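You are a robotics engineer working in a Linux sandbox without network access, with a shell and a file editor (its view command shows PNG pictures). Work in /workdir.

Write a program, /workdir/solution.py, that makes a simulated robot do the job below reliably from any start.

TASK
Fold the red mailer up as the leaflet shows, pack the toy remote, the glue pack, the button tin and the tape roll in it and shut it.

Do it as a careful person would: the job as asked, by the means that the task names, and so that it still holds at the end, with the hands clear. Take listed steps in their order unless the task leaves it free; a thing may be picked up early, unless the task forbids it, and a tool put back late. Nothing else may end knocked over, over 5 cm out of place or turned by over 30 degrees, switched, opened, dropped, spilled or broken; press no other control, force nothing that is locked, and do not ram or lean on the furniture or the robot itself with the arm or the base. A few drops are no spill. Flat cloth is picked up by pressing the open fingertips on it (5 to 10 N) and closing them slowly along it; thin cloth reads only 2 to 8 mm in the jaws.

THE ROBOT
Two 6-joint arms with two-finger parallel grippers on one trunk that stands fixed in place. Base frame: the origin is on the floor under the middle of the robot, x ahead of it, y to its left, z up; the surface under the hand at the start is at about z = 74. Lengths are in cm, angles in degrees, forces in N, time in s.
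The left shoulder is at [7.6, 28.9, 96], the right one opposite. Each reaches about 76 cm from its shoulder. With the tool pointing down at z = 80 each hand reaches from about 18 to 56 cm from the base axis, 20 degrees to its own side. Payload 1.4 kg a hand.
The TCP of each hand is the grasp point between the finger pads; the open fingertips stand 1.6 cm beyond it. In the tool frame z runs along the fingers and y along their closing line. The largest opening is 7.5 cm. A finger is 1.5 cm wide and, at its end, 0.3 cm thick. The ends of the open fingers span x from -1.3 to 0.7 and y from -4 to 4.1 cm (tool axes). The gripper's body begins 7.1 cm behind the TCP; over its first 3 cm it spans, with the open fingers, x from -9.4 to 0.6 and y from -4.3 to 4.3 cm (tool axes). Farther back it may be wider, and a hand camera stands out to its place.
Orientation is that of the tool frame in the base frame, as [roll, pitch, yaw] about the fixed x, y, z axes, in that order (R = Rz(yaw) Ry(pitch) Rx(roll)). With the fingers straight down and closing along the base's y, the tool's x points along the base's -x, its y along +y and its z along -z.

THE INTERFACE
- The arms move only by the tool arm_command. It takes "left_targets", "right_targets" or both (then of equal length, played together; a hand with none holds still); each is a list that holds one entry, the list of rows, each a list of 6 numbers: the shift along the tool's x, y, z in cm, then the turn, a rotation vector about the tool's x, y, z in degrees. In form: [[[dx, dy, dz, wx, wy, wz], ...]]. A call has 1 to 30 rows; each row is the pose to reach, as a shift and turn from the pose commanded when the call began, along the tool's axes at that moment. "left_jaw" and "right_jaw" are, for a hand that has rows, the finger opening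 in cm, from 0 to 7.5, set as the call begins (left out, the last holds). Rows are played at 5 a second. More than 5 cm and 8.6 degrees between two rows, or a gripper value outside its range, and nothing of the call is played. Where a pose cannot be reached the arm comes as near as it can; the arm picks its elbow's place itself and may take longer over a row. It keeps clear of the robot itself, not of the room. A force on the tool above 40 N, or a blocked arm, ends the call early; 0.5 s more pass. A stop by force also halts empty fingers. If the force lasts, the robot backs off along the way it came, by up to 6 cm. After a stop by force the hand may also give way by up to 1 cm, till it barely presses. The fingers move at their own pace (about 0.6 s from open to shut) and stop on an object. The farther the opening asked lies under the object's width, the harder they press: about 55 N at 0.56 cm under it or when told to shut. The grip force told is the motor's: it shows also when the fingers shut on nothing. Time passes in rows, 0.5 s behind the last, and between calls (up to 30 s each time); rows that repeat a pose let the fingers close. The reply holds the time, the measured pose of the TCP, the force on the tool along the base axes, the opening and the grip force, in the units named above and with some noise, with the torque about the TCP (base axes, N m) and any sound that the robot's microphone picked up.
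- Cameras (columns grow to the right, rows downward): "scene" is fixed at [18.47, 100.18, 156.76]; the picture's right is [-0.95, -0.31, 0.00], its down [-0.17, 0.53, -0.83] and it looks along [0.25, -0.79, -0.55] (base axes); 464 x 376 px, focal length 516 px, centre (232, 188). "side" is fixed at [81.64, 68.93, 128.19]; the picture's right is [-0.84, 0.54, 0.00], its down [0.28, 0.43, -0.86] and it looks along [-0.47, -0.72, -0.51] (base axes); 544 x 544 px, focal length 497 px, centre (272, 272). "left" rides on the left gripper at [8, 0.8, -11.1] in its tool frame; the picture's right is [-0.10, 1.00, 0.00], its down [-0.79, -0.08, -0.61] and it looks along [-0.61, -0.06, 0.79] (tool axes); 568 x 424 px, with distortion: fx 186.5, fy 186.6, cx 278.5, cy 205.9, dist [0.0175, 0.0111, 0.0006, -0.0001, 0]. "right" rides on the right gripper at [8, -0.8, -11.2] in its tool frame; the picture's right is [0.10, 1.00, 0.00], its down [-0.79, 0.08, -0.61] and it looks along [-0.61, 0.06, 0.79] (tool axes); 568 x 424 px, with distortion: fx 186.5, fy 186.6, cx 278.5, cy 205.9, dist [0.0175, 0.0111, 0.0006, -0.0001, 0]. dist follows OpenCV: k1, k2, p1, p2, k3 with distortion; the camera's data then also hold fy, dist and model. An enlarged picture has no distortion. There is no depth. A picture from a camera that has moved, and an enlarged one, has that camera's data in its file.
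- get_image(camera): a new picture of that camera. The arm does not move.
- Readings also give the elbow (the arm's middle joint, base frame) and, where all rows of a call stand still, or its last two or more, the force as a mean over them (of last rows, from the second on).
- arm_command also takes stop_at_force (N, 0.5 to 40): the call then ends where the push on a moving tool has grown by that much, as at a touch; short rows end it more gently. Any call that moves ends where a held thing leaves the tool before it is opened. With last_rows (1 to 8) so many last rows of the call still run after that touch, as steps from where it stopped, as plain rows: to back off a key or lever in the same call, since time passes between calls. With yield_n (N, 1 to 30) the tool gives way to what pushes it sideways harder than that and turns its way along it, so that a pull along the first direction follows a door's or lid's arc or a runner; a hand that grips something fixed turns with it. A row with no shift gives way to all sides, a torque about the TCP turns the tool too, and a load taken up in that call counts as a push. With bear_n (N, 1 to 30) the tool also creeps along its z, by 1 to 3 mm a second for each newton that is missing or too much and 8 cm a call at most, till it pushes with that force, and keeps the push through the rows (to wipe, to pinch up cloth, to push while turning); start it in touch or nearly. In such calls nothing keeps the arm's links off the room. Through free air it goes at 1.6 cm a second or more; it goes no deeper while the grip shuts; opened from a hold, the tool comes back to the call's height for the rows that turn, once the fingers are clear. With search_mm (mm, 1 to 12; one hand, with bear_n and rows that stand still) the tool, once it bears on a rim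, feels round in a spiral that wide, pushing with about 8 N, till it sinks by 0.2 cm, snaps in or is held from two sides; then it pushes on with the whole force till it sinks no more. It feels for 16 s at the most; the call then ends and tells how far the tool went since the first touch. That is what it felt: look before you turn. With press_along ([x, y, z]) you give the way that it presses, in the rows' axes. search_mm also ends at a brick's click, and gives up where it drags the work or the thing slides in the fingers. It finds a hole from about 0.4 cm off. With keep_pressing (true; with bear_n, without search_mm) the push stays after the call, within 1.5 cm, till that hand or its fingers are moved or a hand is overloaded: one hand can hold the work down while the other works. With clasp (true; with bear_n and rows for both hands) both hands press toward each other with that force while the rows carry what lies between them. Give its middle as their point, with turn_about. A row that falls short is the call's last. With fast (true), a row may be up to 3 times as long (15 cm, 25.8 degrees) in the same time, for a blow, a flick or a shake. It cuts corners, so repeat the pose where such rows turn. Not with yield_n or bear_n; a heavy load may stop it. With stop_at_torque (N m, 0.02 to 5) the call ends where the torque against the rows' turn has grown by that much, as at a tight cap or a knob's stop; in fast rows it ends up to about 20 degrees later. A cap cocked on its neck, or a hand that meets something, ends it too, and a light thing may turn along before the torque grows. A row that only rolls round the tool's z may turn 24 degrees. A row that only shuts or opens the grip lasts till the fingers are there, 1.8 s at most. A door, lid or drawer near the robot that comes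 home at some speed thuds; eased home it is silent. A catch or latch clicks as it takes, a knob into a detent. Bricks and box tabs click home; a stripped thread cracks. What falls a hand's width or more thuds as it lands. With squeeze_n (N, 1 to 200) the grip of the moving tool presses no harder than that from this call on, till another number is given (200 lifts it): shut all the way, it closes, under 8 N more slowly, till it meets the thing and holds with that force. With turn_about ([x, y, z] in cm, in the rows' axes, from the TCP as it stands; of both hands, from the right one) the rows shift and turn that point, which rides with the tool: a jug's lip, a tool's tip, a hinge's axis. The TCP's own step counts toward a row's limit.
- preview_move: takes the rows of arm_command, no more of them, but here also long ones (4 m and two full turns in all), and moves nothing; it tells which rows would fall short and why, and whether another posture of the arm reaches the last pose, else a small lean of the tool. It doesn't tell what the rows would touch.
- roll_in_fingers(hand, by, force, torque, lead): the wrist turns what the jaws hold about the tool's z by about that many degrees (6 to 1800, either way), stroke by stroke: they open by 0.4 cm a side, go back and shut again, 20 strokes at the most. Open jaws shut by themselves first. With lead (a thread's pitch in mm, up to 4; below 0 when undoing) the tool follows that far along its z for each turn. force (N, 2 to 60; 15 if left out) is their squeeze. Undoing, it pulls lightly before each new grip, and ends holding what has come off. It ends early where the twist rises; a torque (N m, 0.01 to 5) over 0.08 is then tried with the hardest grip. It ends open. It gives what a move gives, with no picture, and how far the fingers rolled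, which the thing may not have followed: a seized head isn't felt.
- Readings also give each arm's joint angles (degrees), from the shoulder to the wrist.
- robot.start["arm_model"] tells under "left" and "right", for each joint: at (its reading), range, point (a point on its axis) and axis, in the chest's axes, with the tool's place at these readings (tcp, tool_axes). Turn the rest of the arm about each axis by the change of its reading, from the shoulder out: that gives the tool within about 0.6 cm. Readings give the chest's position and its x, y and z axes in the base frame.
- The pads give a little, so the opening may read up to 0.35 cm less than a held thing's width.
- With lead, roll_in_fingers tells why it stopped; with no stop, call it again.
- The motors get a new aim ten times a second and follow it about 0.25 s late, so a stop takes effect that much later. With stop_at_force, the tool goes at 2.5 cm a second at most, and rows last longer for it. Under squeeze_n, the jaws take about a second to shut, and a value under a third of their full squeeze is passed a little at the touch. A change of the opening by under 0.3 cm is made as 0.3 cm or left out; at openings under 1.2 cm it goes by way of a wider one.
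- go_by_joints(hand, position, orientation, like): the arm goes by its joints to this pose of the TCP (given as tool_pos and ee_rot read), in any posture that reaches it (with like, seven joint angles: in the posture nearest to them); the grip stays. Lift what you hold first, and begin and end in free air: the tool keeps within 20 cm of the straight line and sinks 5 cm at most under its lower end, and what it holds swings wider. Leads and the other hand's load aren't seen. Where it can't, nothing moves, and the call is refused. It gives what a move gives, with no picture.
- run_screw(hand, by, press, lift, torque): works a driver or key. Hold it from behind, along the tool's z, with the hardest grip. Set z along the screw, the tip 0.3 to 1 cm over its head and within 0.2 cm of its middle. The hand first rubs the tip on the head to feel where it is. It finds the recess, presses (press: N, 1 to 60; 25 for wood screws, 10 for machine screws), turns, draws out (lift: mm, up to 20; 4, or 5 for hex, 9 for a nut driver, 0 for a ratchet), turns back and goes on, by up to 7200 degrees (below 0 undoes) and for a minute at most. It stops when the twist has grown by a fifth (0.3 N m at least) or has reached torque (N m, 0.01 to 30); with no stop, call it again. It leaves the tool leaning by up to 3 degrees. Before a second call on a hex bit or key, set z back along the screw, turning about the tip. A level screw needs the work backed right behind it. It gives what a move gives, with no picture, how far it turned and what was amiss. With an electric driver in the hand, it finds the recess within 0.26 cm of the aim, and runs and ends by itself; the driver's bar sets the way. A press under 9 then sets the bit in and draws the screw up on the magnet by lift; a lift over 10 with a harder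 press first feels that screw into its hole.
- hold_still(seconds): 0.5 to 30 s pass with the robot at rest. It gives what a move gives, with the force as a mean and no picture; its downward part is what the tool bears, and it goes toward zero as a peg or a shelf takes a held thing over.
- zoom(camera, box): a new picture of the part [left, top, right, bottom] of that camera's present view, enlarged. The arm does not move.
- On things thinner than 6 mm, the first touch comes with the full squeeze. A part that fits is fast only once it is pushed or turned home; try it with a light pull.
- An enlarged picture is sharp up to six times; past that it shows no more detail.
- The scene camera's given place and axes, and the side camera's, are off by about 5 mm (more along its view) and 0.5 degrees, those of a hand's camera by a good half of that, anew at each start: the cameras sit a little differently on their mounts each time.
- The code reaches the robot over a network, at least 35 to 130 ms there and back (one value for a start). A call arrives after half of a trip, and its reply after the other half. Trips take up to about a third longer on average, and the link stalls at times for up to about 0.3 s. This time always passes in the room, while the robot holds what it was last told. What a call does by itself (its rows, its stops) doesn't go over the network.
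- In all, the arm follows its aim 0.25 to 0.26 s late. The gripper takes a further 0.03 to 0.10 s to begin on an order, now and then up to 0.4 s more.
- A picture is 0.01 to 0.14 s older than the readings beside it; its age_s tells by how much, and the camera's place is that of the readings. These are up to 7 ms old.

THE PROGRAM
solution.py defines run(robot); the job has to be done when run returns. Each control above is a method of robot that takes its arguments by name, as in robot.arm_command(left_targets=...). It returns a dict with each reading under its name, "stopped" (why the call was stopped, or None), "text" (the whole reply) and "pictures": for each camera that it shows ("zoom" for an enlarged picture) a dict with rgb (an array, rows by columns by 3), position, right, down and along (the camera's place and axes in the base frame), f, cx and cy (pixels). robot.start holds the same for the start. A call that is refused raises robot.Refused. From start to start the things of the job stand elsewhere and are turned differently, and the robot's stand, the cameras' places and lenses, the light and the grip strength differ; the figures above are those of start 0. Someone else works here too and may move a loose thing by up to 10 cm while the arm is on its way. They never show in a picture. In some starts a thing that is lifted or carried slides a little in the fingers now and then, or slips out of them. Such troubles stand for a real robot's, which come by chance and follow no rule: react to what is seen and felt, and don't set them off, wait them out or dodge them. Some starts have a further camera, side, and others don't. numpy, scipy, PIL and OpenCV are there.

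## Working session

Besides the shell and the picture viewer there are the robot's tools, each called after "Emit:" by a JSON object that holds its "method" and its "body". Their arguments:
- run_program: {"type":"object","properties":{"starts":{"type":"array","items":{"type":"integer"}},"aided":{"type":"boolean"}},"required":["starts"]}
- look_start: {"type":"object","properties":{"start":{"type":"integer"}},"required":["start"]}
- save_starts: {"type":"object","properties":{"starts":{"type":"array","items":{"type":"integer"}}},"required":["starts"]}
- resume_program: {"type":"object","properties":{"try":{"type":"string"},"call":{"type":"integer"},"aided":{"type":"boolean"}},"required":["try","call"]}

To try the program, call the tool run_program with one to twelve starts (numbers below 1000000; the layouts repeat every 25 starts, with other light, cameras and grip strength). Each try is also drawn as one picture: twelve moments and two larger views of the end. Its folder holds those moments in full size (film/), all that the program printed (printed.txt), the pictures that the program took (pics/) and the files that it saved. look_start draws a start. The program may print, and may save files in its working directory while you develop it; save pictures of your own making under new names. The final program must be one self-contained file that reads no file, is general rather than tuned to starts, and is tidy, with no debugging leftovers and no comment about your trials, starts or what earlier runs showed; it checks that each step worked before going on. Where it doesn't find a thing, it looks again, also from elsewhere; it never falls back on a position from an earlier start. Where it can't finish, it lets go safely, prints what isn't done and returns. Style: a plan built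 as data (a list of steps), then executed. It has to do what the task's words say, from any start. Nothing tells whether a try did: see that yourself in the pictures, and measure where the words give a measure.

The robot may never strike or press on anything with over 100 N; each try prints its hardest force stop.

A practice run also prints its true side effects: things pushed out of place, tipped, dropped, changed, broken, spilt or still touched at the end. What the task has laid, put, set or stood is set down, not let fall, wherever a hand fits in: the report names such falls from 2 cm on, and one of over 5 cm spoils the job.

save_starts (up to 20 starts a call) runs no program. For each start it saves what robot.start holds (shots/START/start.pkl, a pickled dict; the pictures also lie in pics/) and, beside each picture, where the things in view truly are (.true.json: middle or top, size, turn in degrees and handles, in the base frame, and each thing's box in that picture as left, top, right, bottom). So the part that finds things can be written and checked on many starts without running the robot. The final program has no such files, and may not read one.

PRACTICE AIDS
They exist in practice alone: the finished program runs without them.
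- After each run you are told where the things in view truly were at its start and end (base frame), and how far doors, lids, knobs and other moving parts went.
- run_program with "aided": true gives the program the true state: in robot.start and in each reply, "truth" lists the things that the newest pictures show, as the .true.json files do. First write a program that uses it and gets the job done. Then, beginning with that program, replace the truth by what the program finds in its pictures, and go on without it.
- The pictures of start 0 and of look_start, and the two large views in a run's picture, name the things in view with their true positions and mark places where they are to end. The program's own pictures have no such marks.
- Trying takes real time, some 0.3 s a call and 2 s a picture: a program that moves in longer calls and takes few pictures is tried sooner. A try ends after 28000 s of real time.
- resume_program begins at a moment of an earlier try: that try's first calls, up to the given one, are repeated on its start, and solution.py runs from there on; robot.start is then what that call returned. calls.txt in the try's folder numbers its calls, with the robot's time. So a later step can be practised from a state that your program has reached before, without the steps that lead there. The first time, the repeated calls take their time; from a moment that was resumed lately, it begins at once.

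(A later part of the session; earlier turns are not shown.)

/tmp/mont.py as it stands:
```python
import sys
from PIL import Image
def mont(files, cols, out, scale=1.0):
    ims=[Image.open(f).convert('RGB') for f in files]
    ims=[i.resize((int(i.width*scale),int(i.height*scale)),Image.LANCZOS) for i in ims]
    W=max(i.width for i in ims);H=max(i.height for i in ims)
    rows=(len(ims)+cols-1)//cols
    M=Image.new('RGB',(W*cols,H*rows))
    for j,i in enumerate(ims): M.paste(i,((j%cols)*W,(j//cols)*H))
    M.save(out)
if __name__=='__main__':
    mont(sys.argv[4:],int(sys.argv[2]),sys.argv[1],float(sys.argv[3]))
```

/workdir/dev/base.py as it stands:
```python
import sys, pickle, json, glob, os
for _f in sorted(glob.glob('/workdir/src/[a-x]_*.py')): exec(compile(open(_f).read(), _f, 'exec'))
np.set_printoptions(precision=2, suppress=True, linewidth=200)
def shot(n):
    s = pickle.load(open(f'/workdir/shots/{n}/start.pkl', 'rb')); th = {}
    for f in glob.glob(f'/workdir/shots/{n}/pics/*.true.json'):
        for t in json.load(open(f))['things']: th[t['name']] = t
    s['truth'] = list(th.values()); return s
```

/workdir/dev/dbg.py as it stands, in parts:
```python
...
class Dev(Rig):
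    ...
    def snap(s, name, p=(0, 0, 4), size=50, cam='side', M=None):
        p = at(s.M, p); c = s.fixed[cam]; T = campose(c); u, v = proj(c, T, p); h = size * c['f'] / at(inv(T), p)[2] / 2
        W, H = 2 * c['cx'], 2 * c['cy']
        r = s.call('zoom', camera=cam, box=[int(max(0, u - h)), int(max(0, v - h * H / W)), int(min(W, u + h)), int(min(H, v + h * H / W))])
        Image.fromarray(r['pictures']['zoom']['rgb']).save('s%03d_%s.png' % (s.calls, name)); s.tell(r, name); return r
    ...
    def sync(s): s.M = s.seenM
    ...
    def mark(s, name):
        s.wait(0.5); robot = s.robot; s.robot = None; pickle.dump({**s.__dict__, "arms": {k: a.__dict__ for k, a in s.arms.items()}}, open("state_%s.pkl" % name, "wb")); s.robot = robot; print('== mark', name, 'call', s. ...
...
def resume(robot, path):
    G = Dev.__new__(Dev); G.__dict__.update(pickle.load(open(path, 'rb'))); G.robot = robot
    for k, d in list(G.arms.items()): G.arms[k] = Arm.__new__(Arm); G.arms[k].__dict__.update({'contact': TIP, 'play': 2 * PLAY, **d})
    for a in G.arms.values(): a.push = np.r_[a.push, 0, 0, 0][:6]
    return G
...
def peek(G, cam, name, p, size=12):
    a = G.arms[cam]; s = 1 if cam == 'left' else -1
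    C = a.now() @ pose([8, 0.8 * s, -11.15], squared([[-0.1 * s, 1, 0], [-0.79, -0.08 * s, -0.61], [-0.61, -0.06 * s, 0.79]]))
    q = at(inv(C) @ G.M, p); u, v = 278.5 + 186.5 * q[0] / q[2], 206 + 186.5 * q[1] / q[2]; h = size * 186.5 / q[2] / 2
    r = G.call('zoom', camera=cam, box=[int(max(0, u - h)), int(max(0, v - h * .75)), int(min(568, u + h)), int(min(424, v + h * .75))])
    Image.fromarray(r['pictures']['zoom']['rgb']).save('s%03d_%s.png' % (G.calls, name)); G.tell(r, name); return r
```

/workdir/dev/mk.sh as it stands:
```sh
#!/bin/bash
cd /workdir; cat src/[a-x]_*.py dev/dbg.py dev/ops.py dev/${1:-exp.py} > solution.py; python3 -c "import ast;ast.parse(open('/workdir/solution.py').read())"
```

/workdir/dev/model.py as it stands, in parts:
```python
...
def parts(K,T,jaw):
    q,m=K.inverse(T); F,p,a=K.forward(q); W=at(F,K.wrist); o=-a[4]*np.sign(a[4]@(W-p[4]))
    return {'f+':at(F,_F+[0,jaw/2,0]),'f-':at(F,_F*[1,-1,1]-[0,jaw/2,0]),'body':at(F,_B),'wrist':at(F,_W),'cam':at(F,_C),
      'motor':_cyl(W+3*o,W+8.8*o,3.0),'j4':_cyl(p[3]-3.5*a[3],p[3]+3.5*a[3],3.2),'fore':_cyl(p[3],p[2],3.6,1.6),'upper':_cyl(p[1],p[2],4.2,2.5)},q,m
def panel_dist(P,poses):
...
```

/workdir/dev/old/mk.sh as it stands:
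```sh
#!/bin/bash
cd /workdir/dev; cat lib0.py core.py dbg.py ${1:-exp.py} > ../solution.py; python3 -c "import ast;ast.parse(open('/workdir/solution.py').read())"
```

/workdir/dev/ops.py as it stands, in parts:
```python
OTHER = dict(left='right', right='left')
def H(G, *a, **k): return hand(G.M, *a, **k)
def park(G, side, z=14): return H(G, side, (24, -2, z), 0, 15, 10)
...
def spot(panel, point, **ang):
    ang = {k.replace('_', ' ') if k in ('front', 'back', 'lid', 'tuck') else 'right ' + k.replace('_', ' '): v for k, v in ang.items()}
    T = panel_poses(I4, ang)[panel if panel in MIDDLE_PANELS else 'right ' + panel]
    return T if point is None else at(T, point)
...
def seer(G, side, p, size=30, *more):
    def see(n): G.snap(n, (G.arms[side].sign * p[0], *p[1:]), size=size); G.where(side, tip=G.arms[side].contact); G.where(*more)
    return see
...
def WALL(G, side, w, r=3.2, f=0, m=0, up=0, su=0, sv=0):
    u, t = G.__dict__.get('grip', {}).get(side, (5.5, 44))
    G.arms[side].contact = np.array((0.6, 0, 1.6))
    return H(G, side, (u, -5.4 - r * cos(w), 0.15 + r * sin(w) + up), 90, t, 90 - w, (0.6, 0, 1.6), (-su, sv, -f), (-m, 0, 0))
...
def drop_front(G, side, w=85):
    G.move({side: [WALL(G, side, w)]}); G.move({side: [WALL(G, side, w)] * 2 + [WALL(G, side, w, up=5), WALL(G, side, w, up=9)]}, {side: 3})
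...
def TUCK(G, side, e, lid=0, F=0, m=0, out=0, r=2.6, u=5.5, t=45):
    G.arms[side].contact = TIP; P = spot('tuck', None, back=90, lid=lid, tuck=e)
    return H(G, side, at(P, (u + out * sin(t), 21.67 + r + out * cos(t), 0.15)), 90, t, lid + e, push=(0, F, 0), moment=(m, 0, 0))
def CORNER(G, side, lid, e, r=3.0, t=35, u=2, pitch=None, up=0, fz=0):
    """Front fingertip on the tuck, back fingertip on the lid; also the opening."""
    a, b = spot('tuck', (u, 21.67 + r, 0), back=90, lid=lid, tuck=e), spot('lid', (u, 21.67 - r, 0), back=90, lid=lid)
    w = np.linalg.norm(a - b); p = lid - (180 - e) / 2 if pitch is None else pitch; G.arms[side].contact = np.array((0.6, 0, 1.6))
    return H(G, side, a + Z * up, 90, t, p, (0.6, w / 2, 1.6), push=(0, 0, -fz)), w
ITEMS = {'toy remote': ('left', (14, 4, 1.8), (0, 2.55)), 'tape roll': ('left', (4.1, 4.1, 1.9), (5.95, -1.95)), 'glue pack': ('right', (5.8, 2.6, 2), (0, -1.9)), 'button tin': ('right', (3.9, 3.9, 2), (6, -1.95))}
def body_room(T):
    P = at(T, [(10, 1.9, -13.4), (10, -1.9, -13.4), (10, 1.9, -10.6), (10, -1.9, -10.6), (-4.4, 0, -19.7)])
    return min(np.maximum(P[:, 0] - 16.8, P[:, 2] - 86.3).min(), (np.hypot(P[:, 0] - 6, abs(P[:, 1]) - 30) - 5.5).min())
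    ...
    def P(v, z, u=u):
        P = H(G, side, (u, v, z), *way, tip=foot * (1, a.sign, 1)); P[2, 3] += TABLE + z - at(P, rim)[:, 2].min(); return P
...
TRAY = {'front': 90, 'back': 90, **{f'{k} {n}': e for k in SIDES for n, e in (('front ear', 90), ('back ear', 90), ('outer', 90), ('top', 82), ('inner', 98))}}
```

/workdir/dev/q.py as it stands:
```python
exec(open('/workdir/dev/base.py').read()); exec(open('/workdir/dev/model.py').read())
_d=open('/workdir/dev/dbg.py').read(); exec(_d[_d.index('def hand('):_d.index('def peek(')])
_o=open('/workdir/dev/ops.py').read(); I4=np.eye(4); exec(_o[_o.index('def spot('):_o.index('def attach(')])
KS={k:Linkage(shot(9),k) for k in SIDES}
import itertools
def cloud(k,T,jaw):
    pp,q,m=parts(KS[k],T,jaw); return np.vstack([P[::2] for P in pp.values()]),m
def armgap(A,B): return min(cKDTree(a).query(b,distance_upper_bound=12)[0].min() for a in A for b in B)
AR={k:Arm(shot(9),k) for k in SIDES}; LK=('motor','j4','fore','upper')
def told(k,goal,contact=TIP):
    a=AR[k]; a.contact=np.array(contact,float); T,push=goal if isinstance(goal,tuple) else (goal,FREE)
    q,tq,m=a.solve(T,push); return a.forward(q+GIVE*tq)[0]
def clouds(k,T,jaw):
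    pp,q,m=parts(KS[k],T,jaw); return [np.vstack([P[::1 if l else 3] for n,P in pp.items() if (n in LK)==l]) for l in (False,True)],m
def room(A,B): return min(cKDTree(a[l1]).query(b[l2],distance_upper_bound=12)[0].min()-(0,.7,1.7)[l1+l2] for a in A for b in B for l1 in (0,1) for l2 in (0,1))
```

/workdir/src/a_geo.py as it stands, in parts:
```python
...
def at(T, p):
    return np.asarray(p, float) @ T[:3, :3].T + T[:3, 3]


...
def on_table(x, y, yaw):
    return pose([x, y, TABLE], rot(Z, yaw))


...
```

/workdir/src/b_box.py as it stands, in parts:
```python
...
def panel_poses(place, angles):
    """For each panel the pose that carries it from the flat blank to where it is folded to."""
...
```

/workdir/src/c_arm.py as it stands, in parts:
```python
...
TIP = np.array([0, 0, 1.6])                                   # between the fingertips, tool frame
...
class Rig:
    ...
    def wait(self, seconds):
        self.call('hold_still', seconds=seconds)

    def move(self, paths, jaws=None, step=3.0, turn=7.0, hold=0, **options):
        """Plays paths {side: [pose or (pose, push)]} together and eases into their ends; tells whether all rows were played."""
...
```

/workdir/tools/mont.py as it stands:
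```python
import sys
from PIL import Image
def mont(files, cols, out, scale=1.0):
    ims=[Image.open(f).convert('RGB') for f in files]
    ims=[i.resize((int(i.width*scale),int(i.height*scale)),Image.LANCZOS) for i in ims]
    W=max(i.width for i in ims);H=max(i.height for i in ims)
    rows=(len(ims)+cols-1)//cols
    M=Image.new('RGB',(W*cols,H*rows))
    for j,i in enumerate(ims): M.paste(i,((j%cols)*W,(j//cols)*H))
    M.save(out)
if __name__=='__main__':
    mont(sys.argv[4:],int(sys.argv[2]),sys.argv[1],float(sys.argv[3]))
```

View /tmp/m.png

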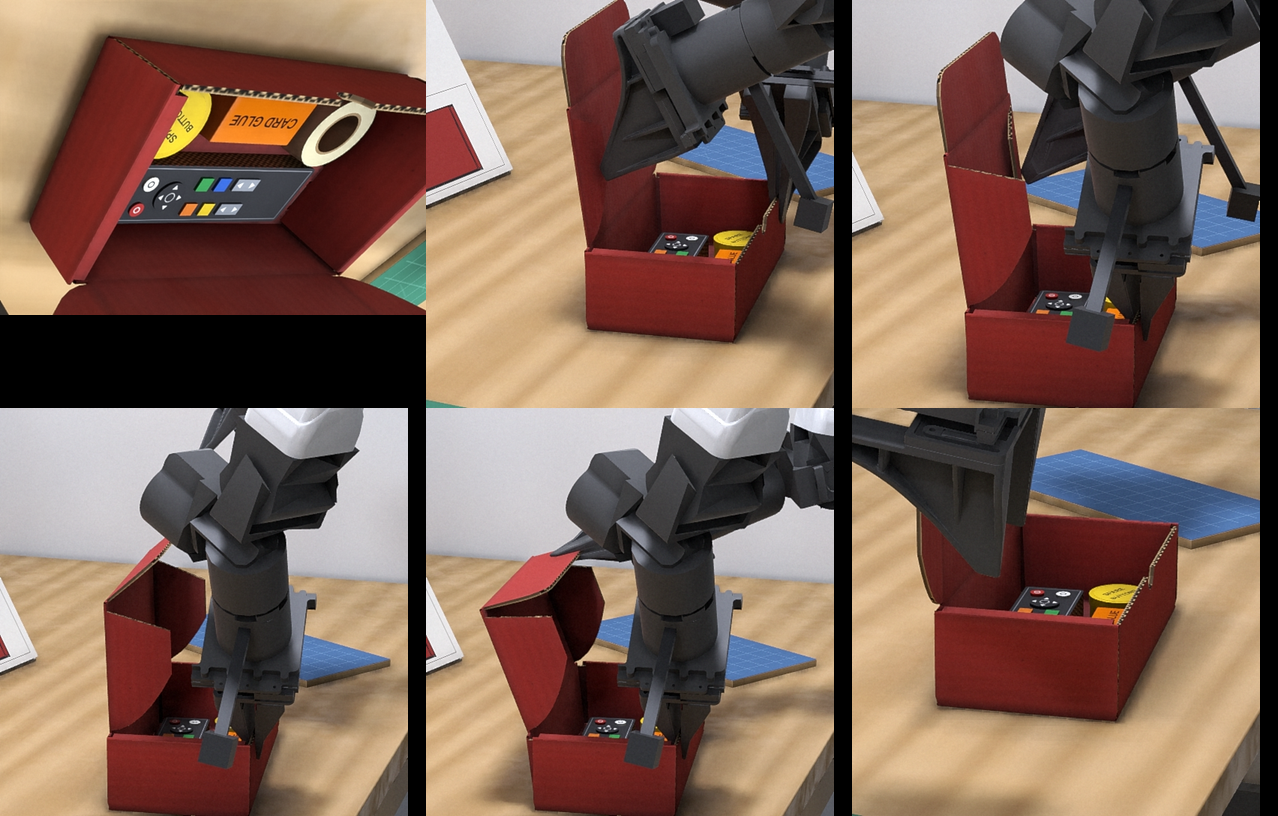

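```bash
cd /workdir; python3 - <<'E'
s=open('dev/ops.py').read()
a=s.index("def CORNER("); b=s.index("ITEMS = {")
s=s[:a]+'''def CORNER(G, side, lid, e, w=None, pitch=None, up=0, fz=0, back=False, rt=3.2, rl=4.4, t=8, u=0):
    """Front fingertip on the tuck, back fingertip on the lid; also the opening."""
    a, b = spot('tuck', (u, 21.67 + rt, 0), back=90, lid=lid, tuck=e), spot('lid', (u, 21.67 - rl, 0), back=90, lid=lid); d = b - a
    w = w or np.linalg.norm(d); p = math.degrees(math.atan2(d[2], d[1])) if pitch is None else pitch; tip = np.array((0.3, -w / 2 if back else w / 2, 1.6))
    G.arms[side].contact = tip * (1, G.arms[side].sign, 1)
    return H(G, side, (b if back else a) + Z * up, 90, t, p, tip, push=(0, 0, -fz)), w
def close_lid(G, side):
    a = G.arms[side]; see = seer(G, side, (0, 0, 8), 30); C = lambda *x, **k: CORNER(G, side, *x, **k)[0]; G.touch = ('front', 'tuck', 'lid')
    G.move({side: [C(0, 51, 7.2, 10, up=5), C(0, 51, 7.2, 10, up=1.5)]}, {side: 7.2})
    G.move({side: [C(0, 51, 7.2, 10), C(10, 56, 7.2, 5, fz=1.5), C(25, 61, 7.2, 0, fz=2.5), C(40, 62, 7.2, -8, fz=2.5), C(53, 62, 7.2, -12, fz=2.5)]}, step=1, hold=1); see('down')
    for e in (62, 76, 88, 98, 107, 116):
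        T, w = CORNER(G, side, 53, e, fz=3); G.move({side: [T]}, {side: w}, hold=1)
        if e in (62, 88, 116): see('e%d' % e)
    G.move({side: [C(60, 116, fz=3), C(66, 116, fz=3), C(71, 116, fz=3)]}, step=0.6, hold=2); see('in')
    for x in (w + 0.6, w + 1.3, w + 2): G.move({side: [C(72, 116, x, 20, fz=5, back=True)]}, {side: x}, hold=1)
    see('open')
    G.move({side: [C(78, 116, x, 15, fz=6, back=True), C(90, 116, x, 10, fz=8, back=True)]}, step=0.6, hold=2); see('shut')
    G.move({side: [C(90, 116, x, 10, fz=16, back=True)]}, hold=2); see('pressed')
    G.move({side: [C(90, 116, x, 10, back=True), C(90, 116, x, 10, up=6, back=True)]}, step=0.6); G.wait(3); see('free')
'''+s[b:]
open('dev/ops.py','w').write(s)
E
cat > dev/exp.py <<'E'
def run(robot):
    G = resume(robot, '/workdir/runs/059_start9/state_tuck.pkl'); G.M = G.seenM; G.shape.update(tuck=51)
    G.move({'right': [H(G, 'right', (14, 0, 22), 90, 30, 20)]}); drop_front(G, 'left', 89); G.move({'left': [park(G, 'left')]}); G.snap('ready'); G.sync(); G.mark('ready')
    close_lid(G, 'right'); G.mark('shut'); G.move({'right': [park(G, 'right')]}); G.wait(10); G.snap('end', size=30)
E
bash dev/mk.sh; GAP=3 BOX=0.5 python3 dev/dry.py 9 | grep -E "IK|ARMS|Error|BODY|TABLE|BOX|mark|grip" | grep -v floor | head -30
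```

```text
  BOX call 304 left f+ left top 0.5 tip [-6.5 -5.5  3.7]
  BOX call 304 left f+ left inner 0.5 tip [-6.5 -5.5  3.7]
  BOX call 304 left f- left top 0.5 tip [-6.5 -5.5  3.7]
  BOX call 304 left f- left inner 0.5 tip [-6.5 -5.5  3.7]
  BOX call 305 left f+ left top 0.5 tip [-6.5 -5.5  3.7]
  BOX call 305 left f+ left inner 0.5 tip [-6.5 -5.5  3.7]
  BOX call 305 left f- left top 0.5 tip [-6.5 -5.5  3.7]
  BOX call 305 left f- left inner 0.5 tip [-6.5 -5.5  3.7]
== mark ready call 308
  IK right margin -23 [ 43.  54.  24.  89.  87. -55.]
  IK right margin -15 [ 43.  56.  24.  88.  87. -55.]
  IK right margin -11 [ 43.  57.  24.  87.  87. -55.]
  IK right margin -9 [ 43.  57.  24.  86.  87. -55.]
  IK right margin -9 [ 43.  57.  24.  86.  87. -55.]
  IK right margin -6 [ 43.  58.  24.  85.  87. -55.]
  IK right margin -3 [ 43.  59.  24.  85.  87. -55.]
  IK right margin -2 [ 43.  59.  24.  86.  86. -55.]
  IK right margin -1 [ 43.  59.  24.  87.  86. -54.]
  IK right margin -0 [ 44.  60.  24.  88.  85. -54.]
== mark shut call 334
  BOX call 335 right f- right wing 0.2 tip [ 9.  -3.2 12.5]
```

```bash
cd /workdir; sed -i 's/rt=3.2, rl=4.4, t=8, u=0/rt=3.2, rl=4.4, t=22, u=0/; s/tip = np.array((0.3, -w \/ 2 if back/tip = np.array((0.6, -w \/ 2 if back/' dev/ops.py; sed -i "s/G.move({'right': \[park(G, 'right')\]}); G.wait(10)/G.shape = None; G.move({'right': [park(G, 'right', 20)]}); G.wait(10)/" dev/exp.py; bash dev/mk.sh; GAP=3 BOX=0.4 python3 dev/dry.py 9 | grep -E "IK|ARMS|Error|BODY|TABLE|BOX|mark|grip" | grep -v floor | head -30
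```

```text
== mark ready call 308
  IK right margin -1 [ 39.  52.  24.  84.  74. -58.]
== mark shut call 334
```

Emit:
{"method": "resume_program", "body": {"try": "059_start9", "call": 302, "aided": true}}

```text
start 9: the program ran to its end; ended at 590 s after 35 calls; force stops 0; side effects: none; picture: runs/060_start9/film.png
truly, at the start (base frame, cm): red mailer middle [42.2, 4.6, 74.1], turned -92.0 degrees; toy remote middle [46.3, 36.3, 75.7], turned -5.0 degrees; red mailer inside top [42.6, 4.6, 74.3], turned -92.0 degrees; glue pack middle [49.2, -38.2, 75.8], turned -130.0 degrees; button tin middle [39.8, -32.4, 75.8], turned -122.0 degrees; tape roll middle [33.4, 37.8, 75.7], turned 83.0 degrees; red mailer right front ear middle [33.6, -8.0, 74.1], turned to -0.0 degrees (shut 90.0, open 0.0); red mailer right wall top middle [41.7, -12.4, 74.1], turned to 0.0 degrees (shut 90.0, open 0.0); red mailer right outer wall middle [41.8, -9.2, 74.1], turned to -0.0 degrees (shut 90.0, open 0.0); red mailer right inner wall middle [41.5, -15.6, 74.1], turned to 0.0 degrees (shut 90.0, open 0.0); red mailer left front ear middle [34.5, 17.7, 74.1], turned to -0.0 degrees (shut 90.0, open 0.0); red mailer front wall middle [34.0, 4.9, 74.1], turned to -0.0 degrees (shut 90.0, open 0.0); red mailer right back ear middle [50.0, -8.6, 74.1], turned to 0.0 degrees (shut 90.0, open 0.0); red mailer left outer wall middle [42.7, 18.3, 74.1], turned to -0.0 degrees (shut 90.0, open 0.0); red mailer left wall top middle [42.8, 21.6, 74.1], turned to 0.0 degrees (shut 90.0, open 0.0); red mailer left inner wall middle [42.9, 24.7, 74.1], turned to 0.0 degrees (shut 90.0, open 0.0)
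truly, at the end (base frame, cm): red mailer middle [40.2, 2.4, 74.1], turned -81.0 degrees; toy remote middle [42.0, 2.6, 75.2], turned -80.0 degrees; red mailer inside top [40.6, 2.5, 74.3], turned -81.0 degrees; glue pack middle [37.1, 1.7, 75.3], turned -81.0 degrees; button tin middle [38.4, -4.2, 75.3], turned -111.0 degrees; tape roll middle [36.6, 8.1, 75.2], turned 75.0 degrees; red mailer left wall top middle [38.6, 12.8, 80.0], turned to 81.8 degrees (shut 90.0, open 0.0); red mailer left lid wing middle [38.6, 11.5, 81.3], turned to 101.6 degrees (shut 90.0, open 0.0); red mailer left outer wall middle [38.6, 13.1, 77.1], turned to 89.6 degrees (shut 90.0, open 0.0); goods board middle [42.3, 36.8, 74.4], turned -97.0 degrees; red mailer right lid wing middle [41.3, -6.9, 81.3], turned to 100.0 degrees (shut 90.0, open 0.0); red mailer right wall top middle [41.7, -8.0, 80.0], turned to 80.7 degrees (shut 90.0, open 0.0); red mailer right outer wall middle [41.8, -8.3, 77.1], turned to 89.6 degrees (shut 90.0, open 0.0); red mailer right inner wall middle [41.7, -7.6, 77.2], turned to 98.5 degrees (shut 90.0, open 0.0); red mailer right back ear middle [44.7, -7.6, 76.9], turned to 89.5 degrees (shut 90.0, open 0.0); goods board middle [44.1, -35.0, 74.4], turned -122.0 degrees
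truly, parts that move: red mailer right front ear turns from 90 (shut) to 0 (open) degrees: -0 at the start, -0 to -0 on the way, -0 at the end; red mailer right wall top turns from 90 (shut) to 0 (open) degrees: 0 at the start, 0 to 80.7 on the way, 80.7 at the end; red mailer right outer wall turns from 90 (shut) to 0 (open) degrees: -0 at the start, -0 to 89.6 on the way, 89.6 at the end; red mailer right inner wall turns from 90 (shut) to 0 (open) degrees: 0 at the start, 0 to 98.5 on the way, 98.5 at the end; red mailer left front ear turns from 90 (shut) to 0 (open) degrees: -0 at the start, -0 to -0 on the way, -0 at the end; red mailer front wall turns from 90 (shut) to 0 (open) degrees: -0 at the start, -0 to 91.1 on the way, 90.8 at the end; red mailer right back ear turns from 90 (shut) to 0 (open) degrees: 0 at the start, 0 to 89.5 on the way, 89.5 at the end; red mailer left outer wall turns from 90 (shut) to 0 (open) degrees: -0 at the start, -0 to 89.6 on the way, 89.6 at the end
id=-1 tuck=51 LBE=90 LO=90 LT=82 LI=98 LW=102 RT=81 RW=100 (39.0, 2.4, 74.1, -80.0, 0)
== mark ready call 308
  IK right margin -1 [ 39.  52.  24.  84.  74. -59.]
  [311 down] front=89 back=91 lid=46 tuck=73 LT=82 LI=98 LW=102 RT=81 RI=98 RW=100 (39.0, 2.4, 74.1, -80.0, 0)
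   r tip [-0.09 -5.96 11.11] goal [-0.   -5.93 11.03] P [ 0.3  0.3 -1.7] w 7.2 lag [ 0.3  2.1  0.9 -1.4  0.3  0.1] F [ 1.  -0.1  5.6]
  [313 e62] front=89 back=91 lid=51 tuck=72 LT=82 LI=98 LW=102 RT=81 RI=98 RW=100 (39.0, 2.4, 74.1, -80.0, 0)
   r tip [-0.13 -5.81 10.72] goal [ 0.   -5.93 11.03] P [ 0.6  0.1 -1.4] w 6.73 lag [ 0.4 -0.7  0.6 -0.7  1.6  0.1] F [-2.1  7.2  1.3]
  [316 e88] front=89 back=91 lid=59 tuck=71 LT=82 LI=98 LW=102 RT=81 RI=98 RW=100 (39.0, 2.4, 74.1, -80.0, 0)
   r tip [-0.01 -5.92  9.56] goal [-0.   -5.09  9.86] P [ 0.5  1.  -2.2] w 5.76 lag [ 0.2 -0.9  0.9 -1.7  2.3 -0. ] F [-3.4  6.4  2. ]
  [320 e116] front=90 back=91 lid=67 tuck=68 LT=82 LI=98 LW=102 RT=81 RI=98 RW=100 (40.2, 2.5, 74.1, -80.0, 0)
   r tip [ 0.23 -4.97  8.47] goal [-0.   -3.72  9.14] P [ 0.   1.4 -2.4] w 4.39 lag [ 0.2 -1.2  1.3 -2.1  2.  -0.1] F [-2.8  4.1  1.2]
  [322 in] front=90 back=91 lid=82 tuck=63 LT=82 LI=98 LW=102 RT=81 RI=98 RW=100 (40.4, 2.5, 74.1, -80.0, 0)
   r tip [ 0.4  -5.42  5.2 ] goal [-0.   -4.26  6.16] P [ 0.4  0.5 -0.7] w 4.36 lag [ 0.2 -0.9  0.7 -0.5  1.2 -0.5] F [-2.3  3.9  0.7]
  [326 open] front=90 back=91 lid=82 tuck=54 LT=82 LW=102 RO=90 RT=81 RI=98 RW=100 (40.4, 2.4, 74.1, -80.0, 0)
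   r tip [ 0.44 -0.95  6.83] goal [-0.   -0.33  7.97] P [ 0.4 -1.  -1.9] w 6.41 lag [ 0.5 -0.5  1.6  1.8  0.2  1.1] F [-2.7  5.3  1.2]
  [328 shut] front=90 back=91 lid=86 tuck=44 LT=82 LW=102 RO=90 RT=81 RI=98 RW=100 (39.9, 2.1, 74.1, -81.0, 0)
   r tip [ 0.74 -1.42  6.27] goal [-0.   -0.67  6.1 ] P [ -1.3   1.6 -10.3] w 6.41 lag [-0.4  4.2  0.6  2.5 -1.9  1.1] F [ 2.2 -6.2 10.7]
  [330 pressed] front=91 back=91 lid=86 tuck=40 LT=82 LW=102 RO=90 RT=81 RI=98 RW=100 (39.9, 2.1, 74.1, -81.0, 0)
   r tip [ 0.69 -1.36  6.38] goal [-0.   -0.67  6.1 ] P [ -1.2   1.6 -18.3] w 6.41 lag [-0.4  6.3  3.1  6.1 -2.7  2.2] F [ 0.1 -2.3 18. ]
  [333 free] front=91 back=91 lid=53 tuck=48 LT=82 LI=98 LW=102 RT=81 RI=98 RW=100 (40.2, 2.4, 74.1, -81.0, 0)
   r tip [ 0.06 -0.43 12.24] goal [-0.   -0.67 12.1 ] P [-0.2 -0.2  0.2] w 6.41 lag [-0.2 -1.5 -0.7  0.7 -0.6 -0.8] F [ 0.2 -0.  -2.4]
== mark shut call 334
  [337 end] LBE=90 LO=90 LT=82 LI=98 LW=102 RO=90 RT=81 RI=98 RW=100 (40.2, 2.4, 74.1, -81.0, 0)
```

```bash
cd /workdir; python3 - <<'E'
s=open('dev/ops.py').read()
a=s.index("def close_lid("); b=s.index("ITEMS = {")
s=s[:a]+'''def POKE(G, side, lid, e, N=0, T=0, out=0, r=3.3, u=0):
    G.arms[side].contact = TIP; P = spot('tuck', None, back=90, lid=lid, tuck=e)
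    return H(G, side, at(P, (u, 21.67 + r, -0.25 - out)), 90, 38, np.interp(lid + e, (50, 120, 190), (15, 15, 32)), push=N * P[:3, 2] + T * P[:3, 1])
def PRESS(G, side, lid, N=0, fv=0, out=0, r=3.5, u=0):
    G.arms[side].contact = TIP; P = spot('lid', None, back=90, lid=lid)
    return H(G, side, at(P, (u, 11.2 + r, -0.25 - out)), 0, 42, -5, push=N * P[:3, 2] - fv * Y)
def close_lid(G, side):
    o = OTHER[side]; a = G.arms[side]; see = seer(G, side, (0, 0, 8), 30, o); K = lambda *x, **k: POKE(G, side, *x, **k); L = lambda *x, **k: PRESS(G, o, *x, **k); G.shape = None
    G.move({side: [K(0, 51, out=5), K(0, 51, out=1.5)]}, {side: 0})
    G.move({side: [K(0, 51), K(10, 57, 1.2), K(25, 64, 2.2), K(40, 70, 2.8), K(50, 72, 3)]}, step=1, hold=1); see('down')
    G.move({o: [H(G, o, (16, 3, 15), 0, 30, 0), L(50, out=4), L(50, out=1)]}, {o: 0}); G.move({o: [L(50), L(52, 4)], side: [K(50, 72, 3), K(52, 72, 3)]}, step=0.6, hold=1); see('both')
    for leg in (((53, 85, 5), (54, 98, 6.5)), ((55, 110, 7.5), (56, 120, 8))):
        G.move({side: [K(l, e, N) for l, e, N in leg], o: [L(l, 6, N - 4.5) for l, e, N in leg]}, step=0.5, hold=1); see('e%d' % leg[-1][1])
    G.move({side: [K(63, 118, 7.5), K(71, 114, 7)], o: [L(63, 7, 3), L(71, 8, 3.5)]}, step=0.5, hold=2); see('in')
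    G.move({side: [K(72, 102, 4), K(72, 100, 0), K(72, 100, out=3), K(72, 100, out=4, r=-2)], o: [L(72, 9, 1), L(73, 9), L(74, 9), L(76, 10)]}, step=0.7, hold=1); see('off')
    G.move({o: [L(82, 12), L(90, 14)]}, step=0.5, hold=2); see('shut')
    F = lambda z, f=0: H(G, side, (2, -4, z), 90, 38, 15, push=(0, 0, -f))
    G.move({side: [F(10), F(7.5)]}); G.move({side: [F(6.3), F(6.3, 5)]}, step=0.5, hold=2); see('p5')
    G.move({side: [F(6.3, 15)]}, hold=2); see('p15')
    G.move({o: [L(90), L(90, out=5), park(G, o)]}); G.move({side: [F(6.3), F(12)]}, step=0.6); G.wait(3); see('free')
'''+s[b:]
open('dev/ops.py','w').write(s)
E
cat > dev/exp.py <<'E'
def run(robot):
    G = resume(robot, '/workdir/runs/060_start9/state_ready.pkl'); G.M = G.seenM
    close_lid(G, 'right'); G.mark('shut'); G.move({'right': [park(G, 'right', 20)]}); G.wait(10); G.snap('end', size=30); peek(G, 'right', 'end', (0, 0, 6), 30)
E
bash dev/mk.sh; GAP=3 BOX=0.4 python3 dev/dry.py 9 | grep -E "IK|ARMS|Error|BODY|TABLE|BOX|mark|grip" | grep -v floor | head -30
```

```text
  ARMS call 317 gap 2.1 row 3 hands
  ARMS call 319 gap 2.0 row 0 hands
  ARMS call 321 gap 2.8 row 0 hands
== mark shut call 334
```

Emit:
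{"method": "resume_program", "body": {"try": "060_start9", "call": 308, "aided": true}}

```text
start 9: the program ran to its end; ended at 598 s after 30 calls; force stops 0; side effects: none; picture: runs/061_start9/film.png
truly, at the start (base frame, cm): red mailer middle [42.2, 4.6, 74.1], turned -92.0 degrees; toy remote middle [46.3, 36.3, 75.7], turned -5.0 degrees; red mailer inside top [42.6, 4.6, 74.3], turned -92.0 degrees; glue pack middle [49.2, -38.2, 75.8], turned -130.0 degrees; button tin middle [39.8, -32.4, 75.8], turned -122.0 degrees; tape roll middle [33.4, 37.8, 75.7], turned 83.0 degrees; red mailer right front ear middle [33.6, -8.0, 74.1], turned to -0.0 degrees (shut 90.0, open 0.0); red mailer right wall top middle [41.7, -12.4, 74.1], turned to 0.0 degrees (shut 90.0, open 0.0); red mailer right outer wall middle [41.8, -9.2, 74.1], turned to -0.0 degrees (shut 90.0, open 0.0); red mailer right inner wall middle [41.5, -15.6, 74.1], turned to 0.0 degrees (shut 90.0, open 0.0); red mailer left front ear middle [34.5, 17.7, 74.1], turned to -0.0 degrees (shut 90.0, open 0.0); red mailer front wall middle [34.0, 4.9, 74.1], turned to -0.0 degrees (shut 90.0, open 0.0); red mailer right back ear middle [50.0, -8.6, 74.1], turned to 0.0 degrees (shut 90.0, open 0.0); red mailer left outer wall middle [42.7, 18.3, 74.1], turned to -0.0 degrees (shut 90.0, open 0.0); red mailer left wall top middle [42.8, 21.6, 74.1], turned to 0.0 degrees (shut 90.0, open 0.0); red mailer left inner wall middle [42.9, 24.7, 74.1], turned to 0.0 degrees (shut 90.0, open 0.0)
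truly, at the end (base frame, cm): red mailer middle [36.3, 2.1, 74.1], turned -77.0 degrees; toy remote middle [38.3, 2.3, 75.2], turned -76.0 degrees; glue pack middle [33.5, 1.1, 75.3], turned -76.0 degrees; button tin middle [35.3, -4.7, 75.3], turned -107.0 degrees; red mailer left wall top middle [33.9, 12.3, 80.0], turned to 81.7 degrees (shut 90.0, open 0.0); red mailer left lid wing middle [34.0, 11.0, 81.3], turned to 101.6 degrees (shut 90.0, open 0.0); red mailer left outer wall middle [33.9, 12.6, 77.1], turned to 89.6 degrees (shut 90.0, open 0.0); goods board middle [42.3, 36.8, 74.4], turned -97.0 degrees; red mailer right lid wing middle [38.1, -7.1, 81.3], turned to 100.1 degrees (shut 90.0, open 0.0); red mailer right wall top middle [38.6, -8.2, 80.0], turned to 80.7 degrees (shut 90.0, open 0.0); red mailer right outer wall middle [38.7, -8.5, 77.1], turned to 89.6 degrees (shut 90.0, open 0.0); red mailer right inner wall middle [38.5, -7.8, 77.2], turned to 98.5 degrees (shut 90.0, open 0.0); red mailer right back ear middle [41.5, -7.5, 76.9], turned to 89.5 degrees (shut 90.0, open 0.0); goods board middle [44.1, -35.0, 74.4], turned -122.0 degrees; red mailer lid middle [37.2, 2.3, 83.0], turned to 53.5 degrees (shut 90.0, open 0.0); red mailer tuck flap middle [30.6, 0.8, 85.6], turned to 43.0 degrees (shut 90.0, open 0.0)
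truly, parts that move: red mailer right front ear turns from 90 (shut) to 0 (open) degrees: -0 at the start, -0 to 89.5 on the way, 89.5 at the end; red mailer right wall top turns from 90 (shut) to 0 (open) degrees: 0 at the start, 0 to 80.7 on the way, 80.7 at the end; red mailer right outer wall turns from 90 (shut) to 0 (open) degrees: -0 at the start, -0 to 89.6 on the way, 89.6 at the end; red mailer right inner wall turns from 90 (shut) to 0 (open) degrees: 0 at the start, 0 to 98.5 on the way, 98.5 at the end; red mailer left front ear turns from 90 (shut) to 0 (open) degrees: -0 at the start, -0 to -0 on the way, -0 at the end; red mailer front wall turns from 90 (shut) to 0 (open) degrees: -0 at the start, -0 to 91.3 on the way, 90.9 at the end; red mailer right back ear turns from 90 (shut) to 0 (open) degrees: 0 at the start, 0 to 89.5 on the way, 89.5 at the end; red mailer left outer wall turns from 90 (shut) to 0 (open) degrees: -0 at the start, -0 to 89.6 on the way, 89.6 at the end
.2 -0.4] F [-1.3  1.6  5.2]
  [320 in] front=89 back=91 lid=83 tuck=54 LBE=90 LO=90 LT=82 LI=98 LW=102 RT=81 (36.3, 2.1, 74.1, -77.0, 0)
   r tip [ 0.2   0.35 10.32] goal [-0.   -4.61  6.04] P [-0.4 -0.4 -0.1] w 0.0 lag [ 0.5  1.1  0.5 -1.1  0.4  0.7] F [ 1.6 -0.3  2.7]
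   l tip [-0.51 -1.47  6.39] goal [-0.    2.22  7.47] P [-0.7 -1.8 -5.7] w 0.0 lag [ 0.6  2.5  1.8  1.7  4.4 -0.5] F [-0.4  2.6  7.2]
  [322 off] front=90 back=91 lid=85 tuck=50 LBE=90 LO=90 LT=82 LI=98 LW=102 RW=100 (36.3, 2.1, 74.1, -77.0, 0)
   r tip [ 0.01 -8.5  11.86] goal [ 0.   -8.64 11.78] P [-0.3 -0.   0.3] w 0.0 lag [ 0.5 -1.1 -0.6  0.4  0.5  0.6] F [ 0.2  0.4 -4.3]
   l tip [-0.61 -1.38  6.26] goal [-0.    2.1   7.18] P [-0.5  1.8 -8.5] w 0.0 lag [-0.1  2.8  1.6 -1.6  8.7 -0.7] F [-1.2 -1.1 11.1]
  [324 shut] front=90 back=91 lid=86 tuck=46 LBE=90 LO=90 LT=82 LI=98 LW=102 RW=100 (36.3, 2.1, 74.1, -77.0, 0)
   r tip [ 0.03 -8.53 11.84] goal [ 0.   -8.64 11.78] P [-0.5  0.2  0. ] w 0.0 lag [ 0.5 -1.1 -0.6  0.2  0.5  0.6] F [ 0.9  1.  -3.8]
   l tip [-0.63 -1.35  6.33] goal [-0.    1.9   6.35] P [  0.7   3.9 -15.6] w 0.0 lag [-0.6  4.7  1.9 -3.9 14.2 -1.4] F [-1.9 -2.5 19.8]
  [327 p5] front=91 back=91 lid=86 tuck=42 LT=82 LW=102 RO=90 RT=81 RI=98 RW=100 (36.3, 2.1, 74.1, -77.0, 0)
   r tip [ 1.96 -3.94  6.56] goal [ 2.  -4.   6.3] P [-0.3  0.2 -5.2] w 0.0 lag [0.4 2.6 1.7 3.5 1.4 0.5] F [ 1.5 -3.1  8.4]
   l tip [-0.63 -1.35  6.3 ] goal [-0.    1.9   6.35] P [  0.5   3.8 -15.1] w 0.0 lag [-0.5  4.7  1.8 -3.6 14.3 -1.5] F [-1.7 -1.4 18.7]
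  [329 p15] front=91 back=91 lid=87 tuck=37 LT=82 LW=102 RO=90 RT=81 RI=98 RW=100 (36.3, 2.1, 74.1, -77.0, 0)
   r tip [ 2.03 -3.68  6.69] goal [ 2.  -4.   6.3] P [ -1.    0.5 -16.4] w 0.0 lag [0.5 4.9 3.5 9.7 4.7 1.5] F [ 1.6 -3.  18.4]
   l tip [-0.6  -1.35  6.26] goal [-0.    1.9   6.35] P [  0.2   3.8 -14.7] w 0.0 lag [-0.5  4.7  1.7 -3.4 14.3 -1.5] F [-1.6 -3.2 18. ]
  [333 free] front=91 back=91 lid=54 tuck=43 RFE=90 RBE=90 RO=90 RT=81 RI=98 RW=100 (36.3, 2.1, 74.1, -77.0, 0)
   r tip [ 1.9  -3.94 12.13] goal [ 2. -4. 12.] P [-0.3  0.5 -0.8] w 0.0 lag [ 0.2 -1.3 -0.8  0.6 -0.5 -0.3] F [-0.   2.  -3.1]
   l tip [-24.01  -2.17  13.99] goal [-24.  -2.  14.] P [-0.   0.4  0.3] w 0.0 lag [-0.4 -1.2  0.8  0.3  0.7 -0.7] F [2.  3.2 0.8]
== mark shut call 334
  [337 end] LBE=90 LO=90 LT=82 LI=98 LW=102 RO=90 RT=81 RI=98 RW=100 (36.3, 2.1, 74.1, -77.0, 0)
  [338 end] LBE=90 LO=90 LT=82 LI=98 LW=102 RO=90 RT=81 RI=98 RW=100 (36.3, 2.1, 74.1, -77.0, 0)
```

```bash
cd /workdir; cat > tools/pr.sh <<'E'
#!/bin/bash
# compact print of a run's log
sed -e 's/L[BF]E=\(89\|9[0-1]\) //g; s/R[BF]E=\(89\|9[0-1]\) //g; s/[LR]O=90 //g; s/[LR]T=8[0-3] //g; s/[LR]I=9[7-9] //g; s/ F \[.*//; s/, 74.1,/,/' /workdir/runs/$1/printed.txt | cut -c1-200
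E
chmod +x tools/pr.sh; tools/pr.sh 061_start9 | head -16; python3 tools/mont.py /tmp/m.png 4 0.58 runs/061_start9/s31*.png
```

```text
  [311 down] front=89 back=91 lid=42 tuck=84 LW=102 RW=100 (39.0, 2.4, -80.0, 0)
   r tip [-0.04 -4.92 11.89] goal [ 0.   -5.63 11.27] P [-0.3  0.9 -2.9] w 0.0 lag [0.3 0.7 1.  0.3 1.7 0.6]
   l tip [-23.98  -1.39  13.87] goal [-23.9  -1.4  14. ] P [-0.   0.   0.7] w 2.95 lag [-0.3  0.6 -1.   0.7  0.6  0.5]
  [314 both] front=89 back=91 lid=48 tuck=76 LW=102 RW=100 (39.0, 2.4, -80.0, 0)
   r tip [ 0.02 -5.6  11.34] goal [-0.   -5.81 10.88] P [-1.2  2.3 -3.8] w 0.0 lag [ 0.1  0.2  1.2 -1.4  2.   0.5]
   l tip [-0.06  2.95  8.4 ] goal [0.   2.89 8.42] P [-0.3 -2.6 -2.7] w 0.0 lag [1.  1.8 1.6 2.5 0.8 0.1]
  [316 e98] front=89 back=91 lid=68 tuck=54 LW=102 RW=100 (37.4, 2.2, -78.0, 0)
   r tip [ 0.54 -2.23 10.36] goal [ 0.   -4.97  9.38] P [ 1.4 -1.   1.9] w 0.0 lag [-0.2  0.8  1.  -1.2  0.9 -0.6]
   l tip [-0.45 -0.09  7.39] goal [-0.    2.8   8.33] P [-1.4 -1.7 -2. ] w 0.0 lag [ 0.7  2.1  1.2  2.   1.2 -0.2]
  [318 e120] front=89 back=91 lid=69 tuck=54 LW=102 RW=100 (36.3, 2.1, -77.0, 0)
   r tip [ 0.23  0.97 12.52] goal [ 0.   -3.91  8.54] P [ 0.3 -0.   0.2] w 0.0 lag [-0.1  1.1  0.9 -1.5  0.6 -0.5]
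   l tip [-0.51 -1.27  7.3 ] goal [-0.    2.72  8.24] P [-1.8 -1.4 -1.9] w 0.0 lag [ 0.7  2.2  1.1  1.8  1.2 -0.4]
  [320 in] front=89 back=91 lid=83 tuck=54 LW=102 (36.3, 2.1, -77.0, 0)
   r tip [ 0.2   0.35 10.32] goal [-0.   -4.61  6.04] P [-0.4 -0.4 -0.1] w 0.0 lag [ 0.5  1.1  0.5 -1.1  0.4  0.7]
   l tip [-0.51 -1.47  6.39] goal [-0.    2.22  7.47] P [-0.7 -1.8 -5.7] w 0.0 lag [ 0.6  2.5  1.8  1.7  4.4 -0.5]
  [322 off] front=90 back=91 lid=85 tuck=50 LW=102 RW=100 (36.3, 2.1, -77.0, 0)
```

View /tmp/m.png

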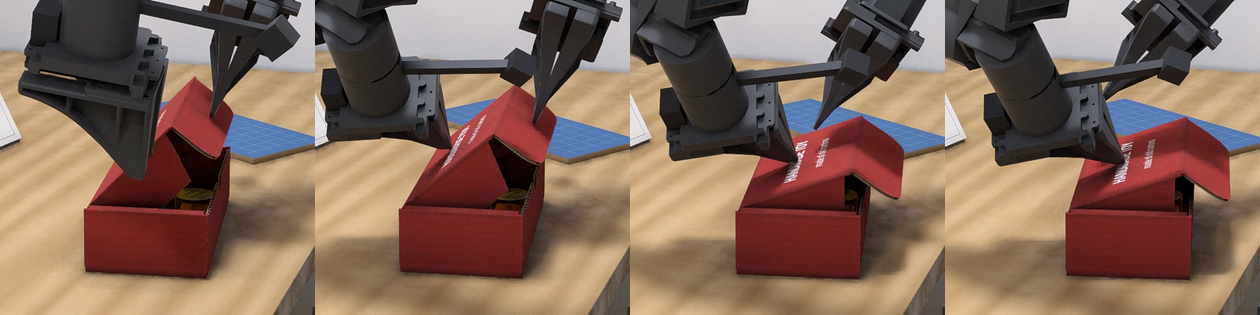

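```bash
cd /workdir; cat > /tmp/p2.py <<'E'
exec(open('/workdir/dev/q.py').read())
class G: M=on_table(38,0,-90); arms=AR
exec(open('/workdir/dev/ops.py').read())
for x,y in ((35,0),(39,2),(42,-3)):
  G.M=on_table(x,y,-90)
  for t,u in ((30,3),(45,2),(55,0),(55,-2),(62,-3)):
    out=[]
    for tot in (0,40,75,85,95,105,115):
        e=130 if tot>=75 else tot; lid=tot-e
        T=TUCK(G,'right',e,lid,u=u,t=t)[0]; ang={**TRAY,'lid':lid,'tuck':e,'left wing':100,'right wing':100}
        pp,q,m=parts(KS['right'],T,0.3); poses=panel_poses(G.M,ang); del poses['tuck']
        d=min([(d,n,pn) for n,Q in pp.items() if n!='upper' for pn,d in panel_dist(Q,poses).items()]+[(3,'','')])
        A=clouds('right',T,.3)[0]; G.grip={'left':(7,38)}; B=clouds('left',WALL(G,'left',89)[0],.3)[0]
        out.append('%d: m%.0f b%.0f c%.1f a%.1f'%(tot,m,body_room(T),d[0],room([A],[B])))
    print(x,y,'t',t,'u',u,' | '.join(out))
E
python3 /tmp/p2.py
```

```text
35 0 t 30 u 3 0: m33 b22 c2.3 a7.2 | 40: m45 b15 c2.2 a5.5 | 75: m13 b10 c1.3 a3.3 | 85: m-6 b8 c1.3 a2.5 | 95: m-24 b6 c1.3 a2.1 | 105: m-39 b6 c1.3 a1.5 | 115: m-51 b5 c0.6 a1.9
35 0 t 45 u 2 0: m48 b22 c2.2 a8.9 | 40: m38 b18 c2.1 a7.3 | 75: m7 b12 c0.5 a4.4 | 85: m-9 b10 c0.5 a4.1 | 95: m-24 b9 c0.5 a3.6 | 105: m-38 b8 c0.5 a3.1 | 115: m-49 b7 c0.4 a3.7
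35 0 t 55 u 0 0: m41 b22 c2.1 a8.1 | 40: m36 b18 c2.0 a6.4 | 75: m6 b14 c0.2 a4.4 | 85: m-7 b13 c0.2 a4.0 | 95: m-21 b11 c0.2 a3.4 | 105: m-33 b10 c0.2 a3.0 | 115: m-43 b10 c0.2 a3.6
35 0 t 55 u -2 0: m43 b22 c2.1 a6.5 | 40: m38 b18 c2.0 a5.3 | 75: m8 b14 c1.2 a2.6 | 85: m-5 b13 c1.2 a2.1 | 95: m-18 b11 c1.2 a1.7 | 105: m-30 b10 c1.2 a1.1 | 115: m-40 b10 c0.5 a1.9
35 0 t 62 u -3 0: m37 b22 c1.9 a5.8 | 40: m37 b17 c1.9 a4.9 | 75: m8 b16 c1.1 a3.0 | 85: m-4 b15 c1.1 a2.4 | 95: m-15 b13 c1.1 a2.0 | 105: m-26 b12 c1.1 a1.3 | 115: m-35 b11 c0.7 a2.0
39 2 t 30 u 3 0: m27 b26 c2.3 a7.5 | 40: m55 b19 c2.2 a6.3 | 75: m20 b14 c1.3 a3.3 | 85: m3 b12 c1.3 a2.5 | 95: m-14 b10 c1.3 a2.1 | 105: m-29 b10 c1.3 a1.5 | 115: m-41 b9 c0.6 a1.9
39 2 t 45 u 2 0: m44 b26 c2.2 a9.2 | 40: m48 b20 c2.1 a7.6 | 75: m15 b16 c0.5 a4.4 | 85: m0 b14 c0.5 a4.1 | 95: m-14 b13 c0.5 a3.6 | 105: m-27 b12 c0.5 a3.1 | 115: m-38 b11 c0.4 a3.7
39 2 t 55 u 0 0: m41 b26 c2.1 a8.3 | 40: m46 b18 c2.0 a6.4 | 75: m14 b18 c0.2 a4.4 | 85: m1 b17 c0.2 a4.0 | 95: m-11 b15 c0.2 a3.4 | 105: m-23 b14 c0.2 a3.0 | 115: m-33 b14 c0.2 a3.6
39 2 t 55 u -2 0: m42 b26 c2.1 a6.6 | 40: m49 b18 c2.0 a5.6 | 75: m16 b18 c1.2 a2.6 | 85: m4 b17 c1.2 a2.1 | 95: m-9 b15 c1.2 a1.7 | 105: m-20 b14 c1.2 a1.1 | 115: m-30 b14 c0.5 a1.9
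39 2 t 62 u -3 0: m37 b26 c1.9 a5.9 | 40: m48 b17 c1.9 a5.2 | 75: m16 b20 c1.1 a3.0 | 85: m5 b19 c1.1 a2.4 | 95: m-6 b17 c1.1 a2.0 | 105: m-16 b16 c1.1 a1.3 | 115: m-25 b15 c0.7 a2.0
42 -3 t 30 u 3 0: m21 b29 c2.3 a7.3 | 40: m53 b22 c2.2 a5.7 | 75: m19 b17 c1.3 a3.3 | 85: m1 b15 c1.3 a2.5 | 95: m-16 b13 c1.3 a2.2 | 105: m-31 b13 c1.3 a1.5 | 115: m-43 b12 c0.6 a1.9
42 -3 t 45 u 2 0: m35 b29 c2.2 a9.0 | 40: m48 b20 c2.1 a7.6 | 75: m16 b19 c0.5 a4.4 | 85: m0 b17 c0.5 a4.1 | 95: m-15 b16 c0.5 a3.6 | 105: m-29 b15 c0.5 a3.1 | 115: m-40 b14 c0.4 a3.7
42 -3 t 55 u 0 0: m37 b29 c2.1 a8.2 | 40: m47 b19 c2.0 a6.4 | 75: m16 b21 c0.2 a4.4 | 85: m2 b20 c0.2 a4.0 | 95: m-11 b18 c0.2 a3.4 | 105: m-24 b17 c0.2 a3.0 | 115: m-34 b17 c0.2 a3.6
42 -3 t 55 u -2 0: m39 b29 c2.1 a6.5 | 40: m49 b19 c2.0 a5.4 | 75: m17 b21 c1.2 a2.6 | 85: m4 b20 c1.2 a2.1 | 95: m-9 b18 c1.2 a1.7 | 105: m-21 b17 c1.2 a1.1 | 115: m-32 b17 c0.5 a1.9
42 -3 t 62 u -3 0: m33 b29 c1.9 a5.8 | 40: m47 b20 c1.9 a4.9 | 75: m17 b23 c1.1 a3.0 | 85: m5 b22 c1.1 a2.4 | 95: m-6 b20 c1.1 a2.0 | 105: m-17 b19 c1.1 a1.3 | 115: m-27 b18 c0.7 a2.0
```

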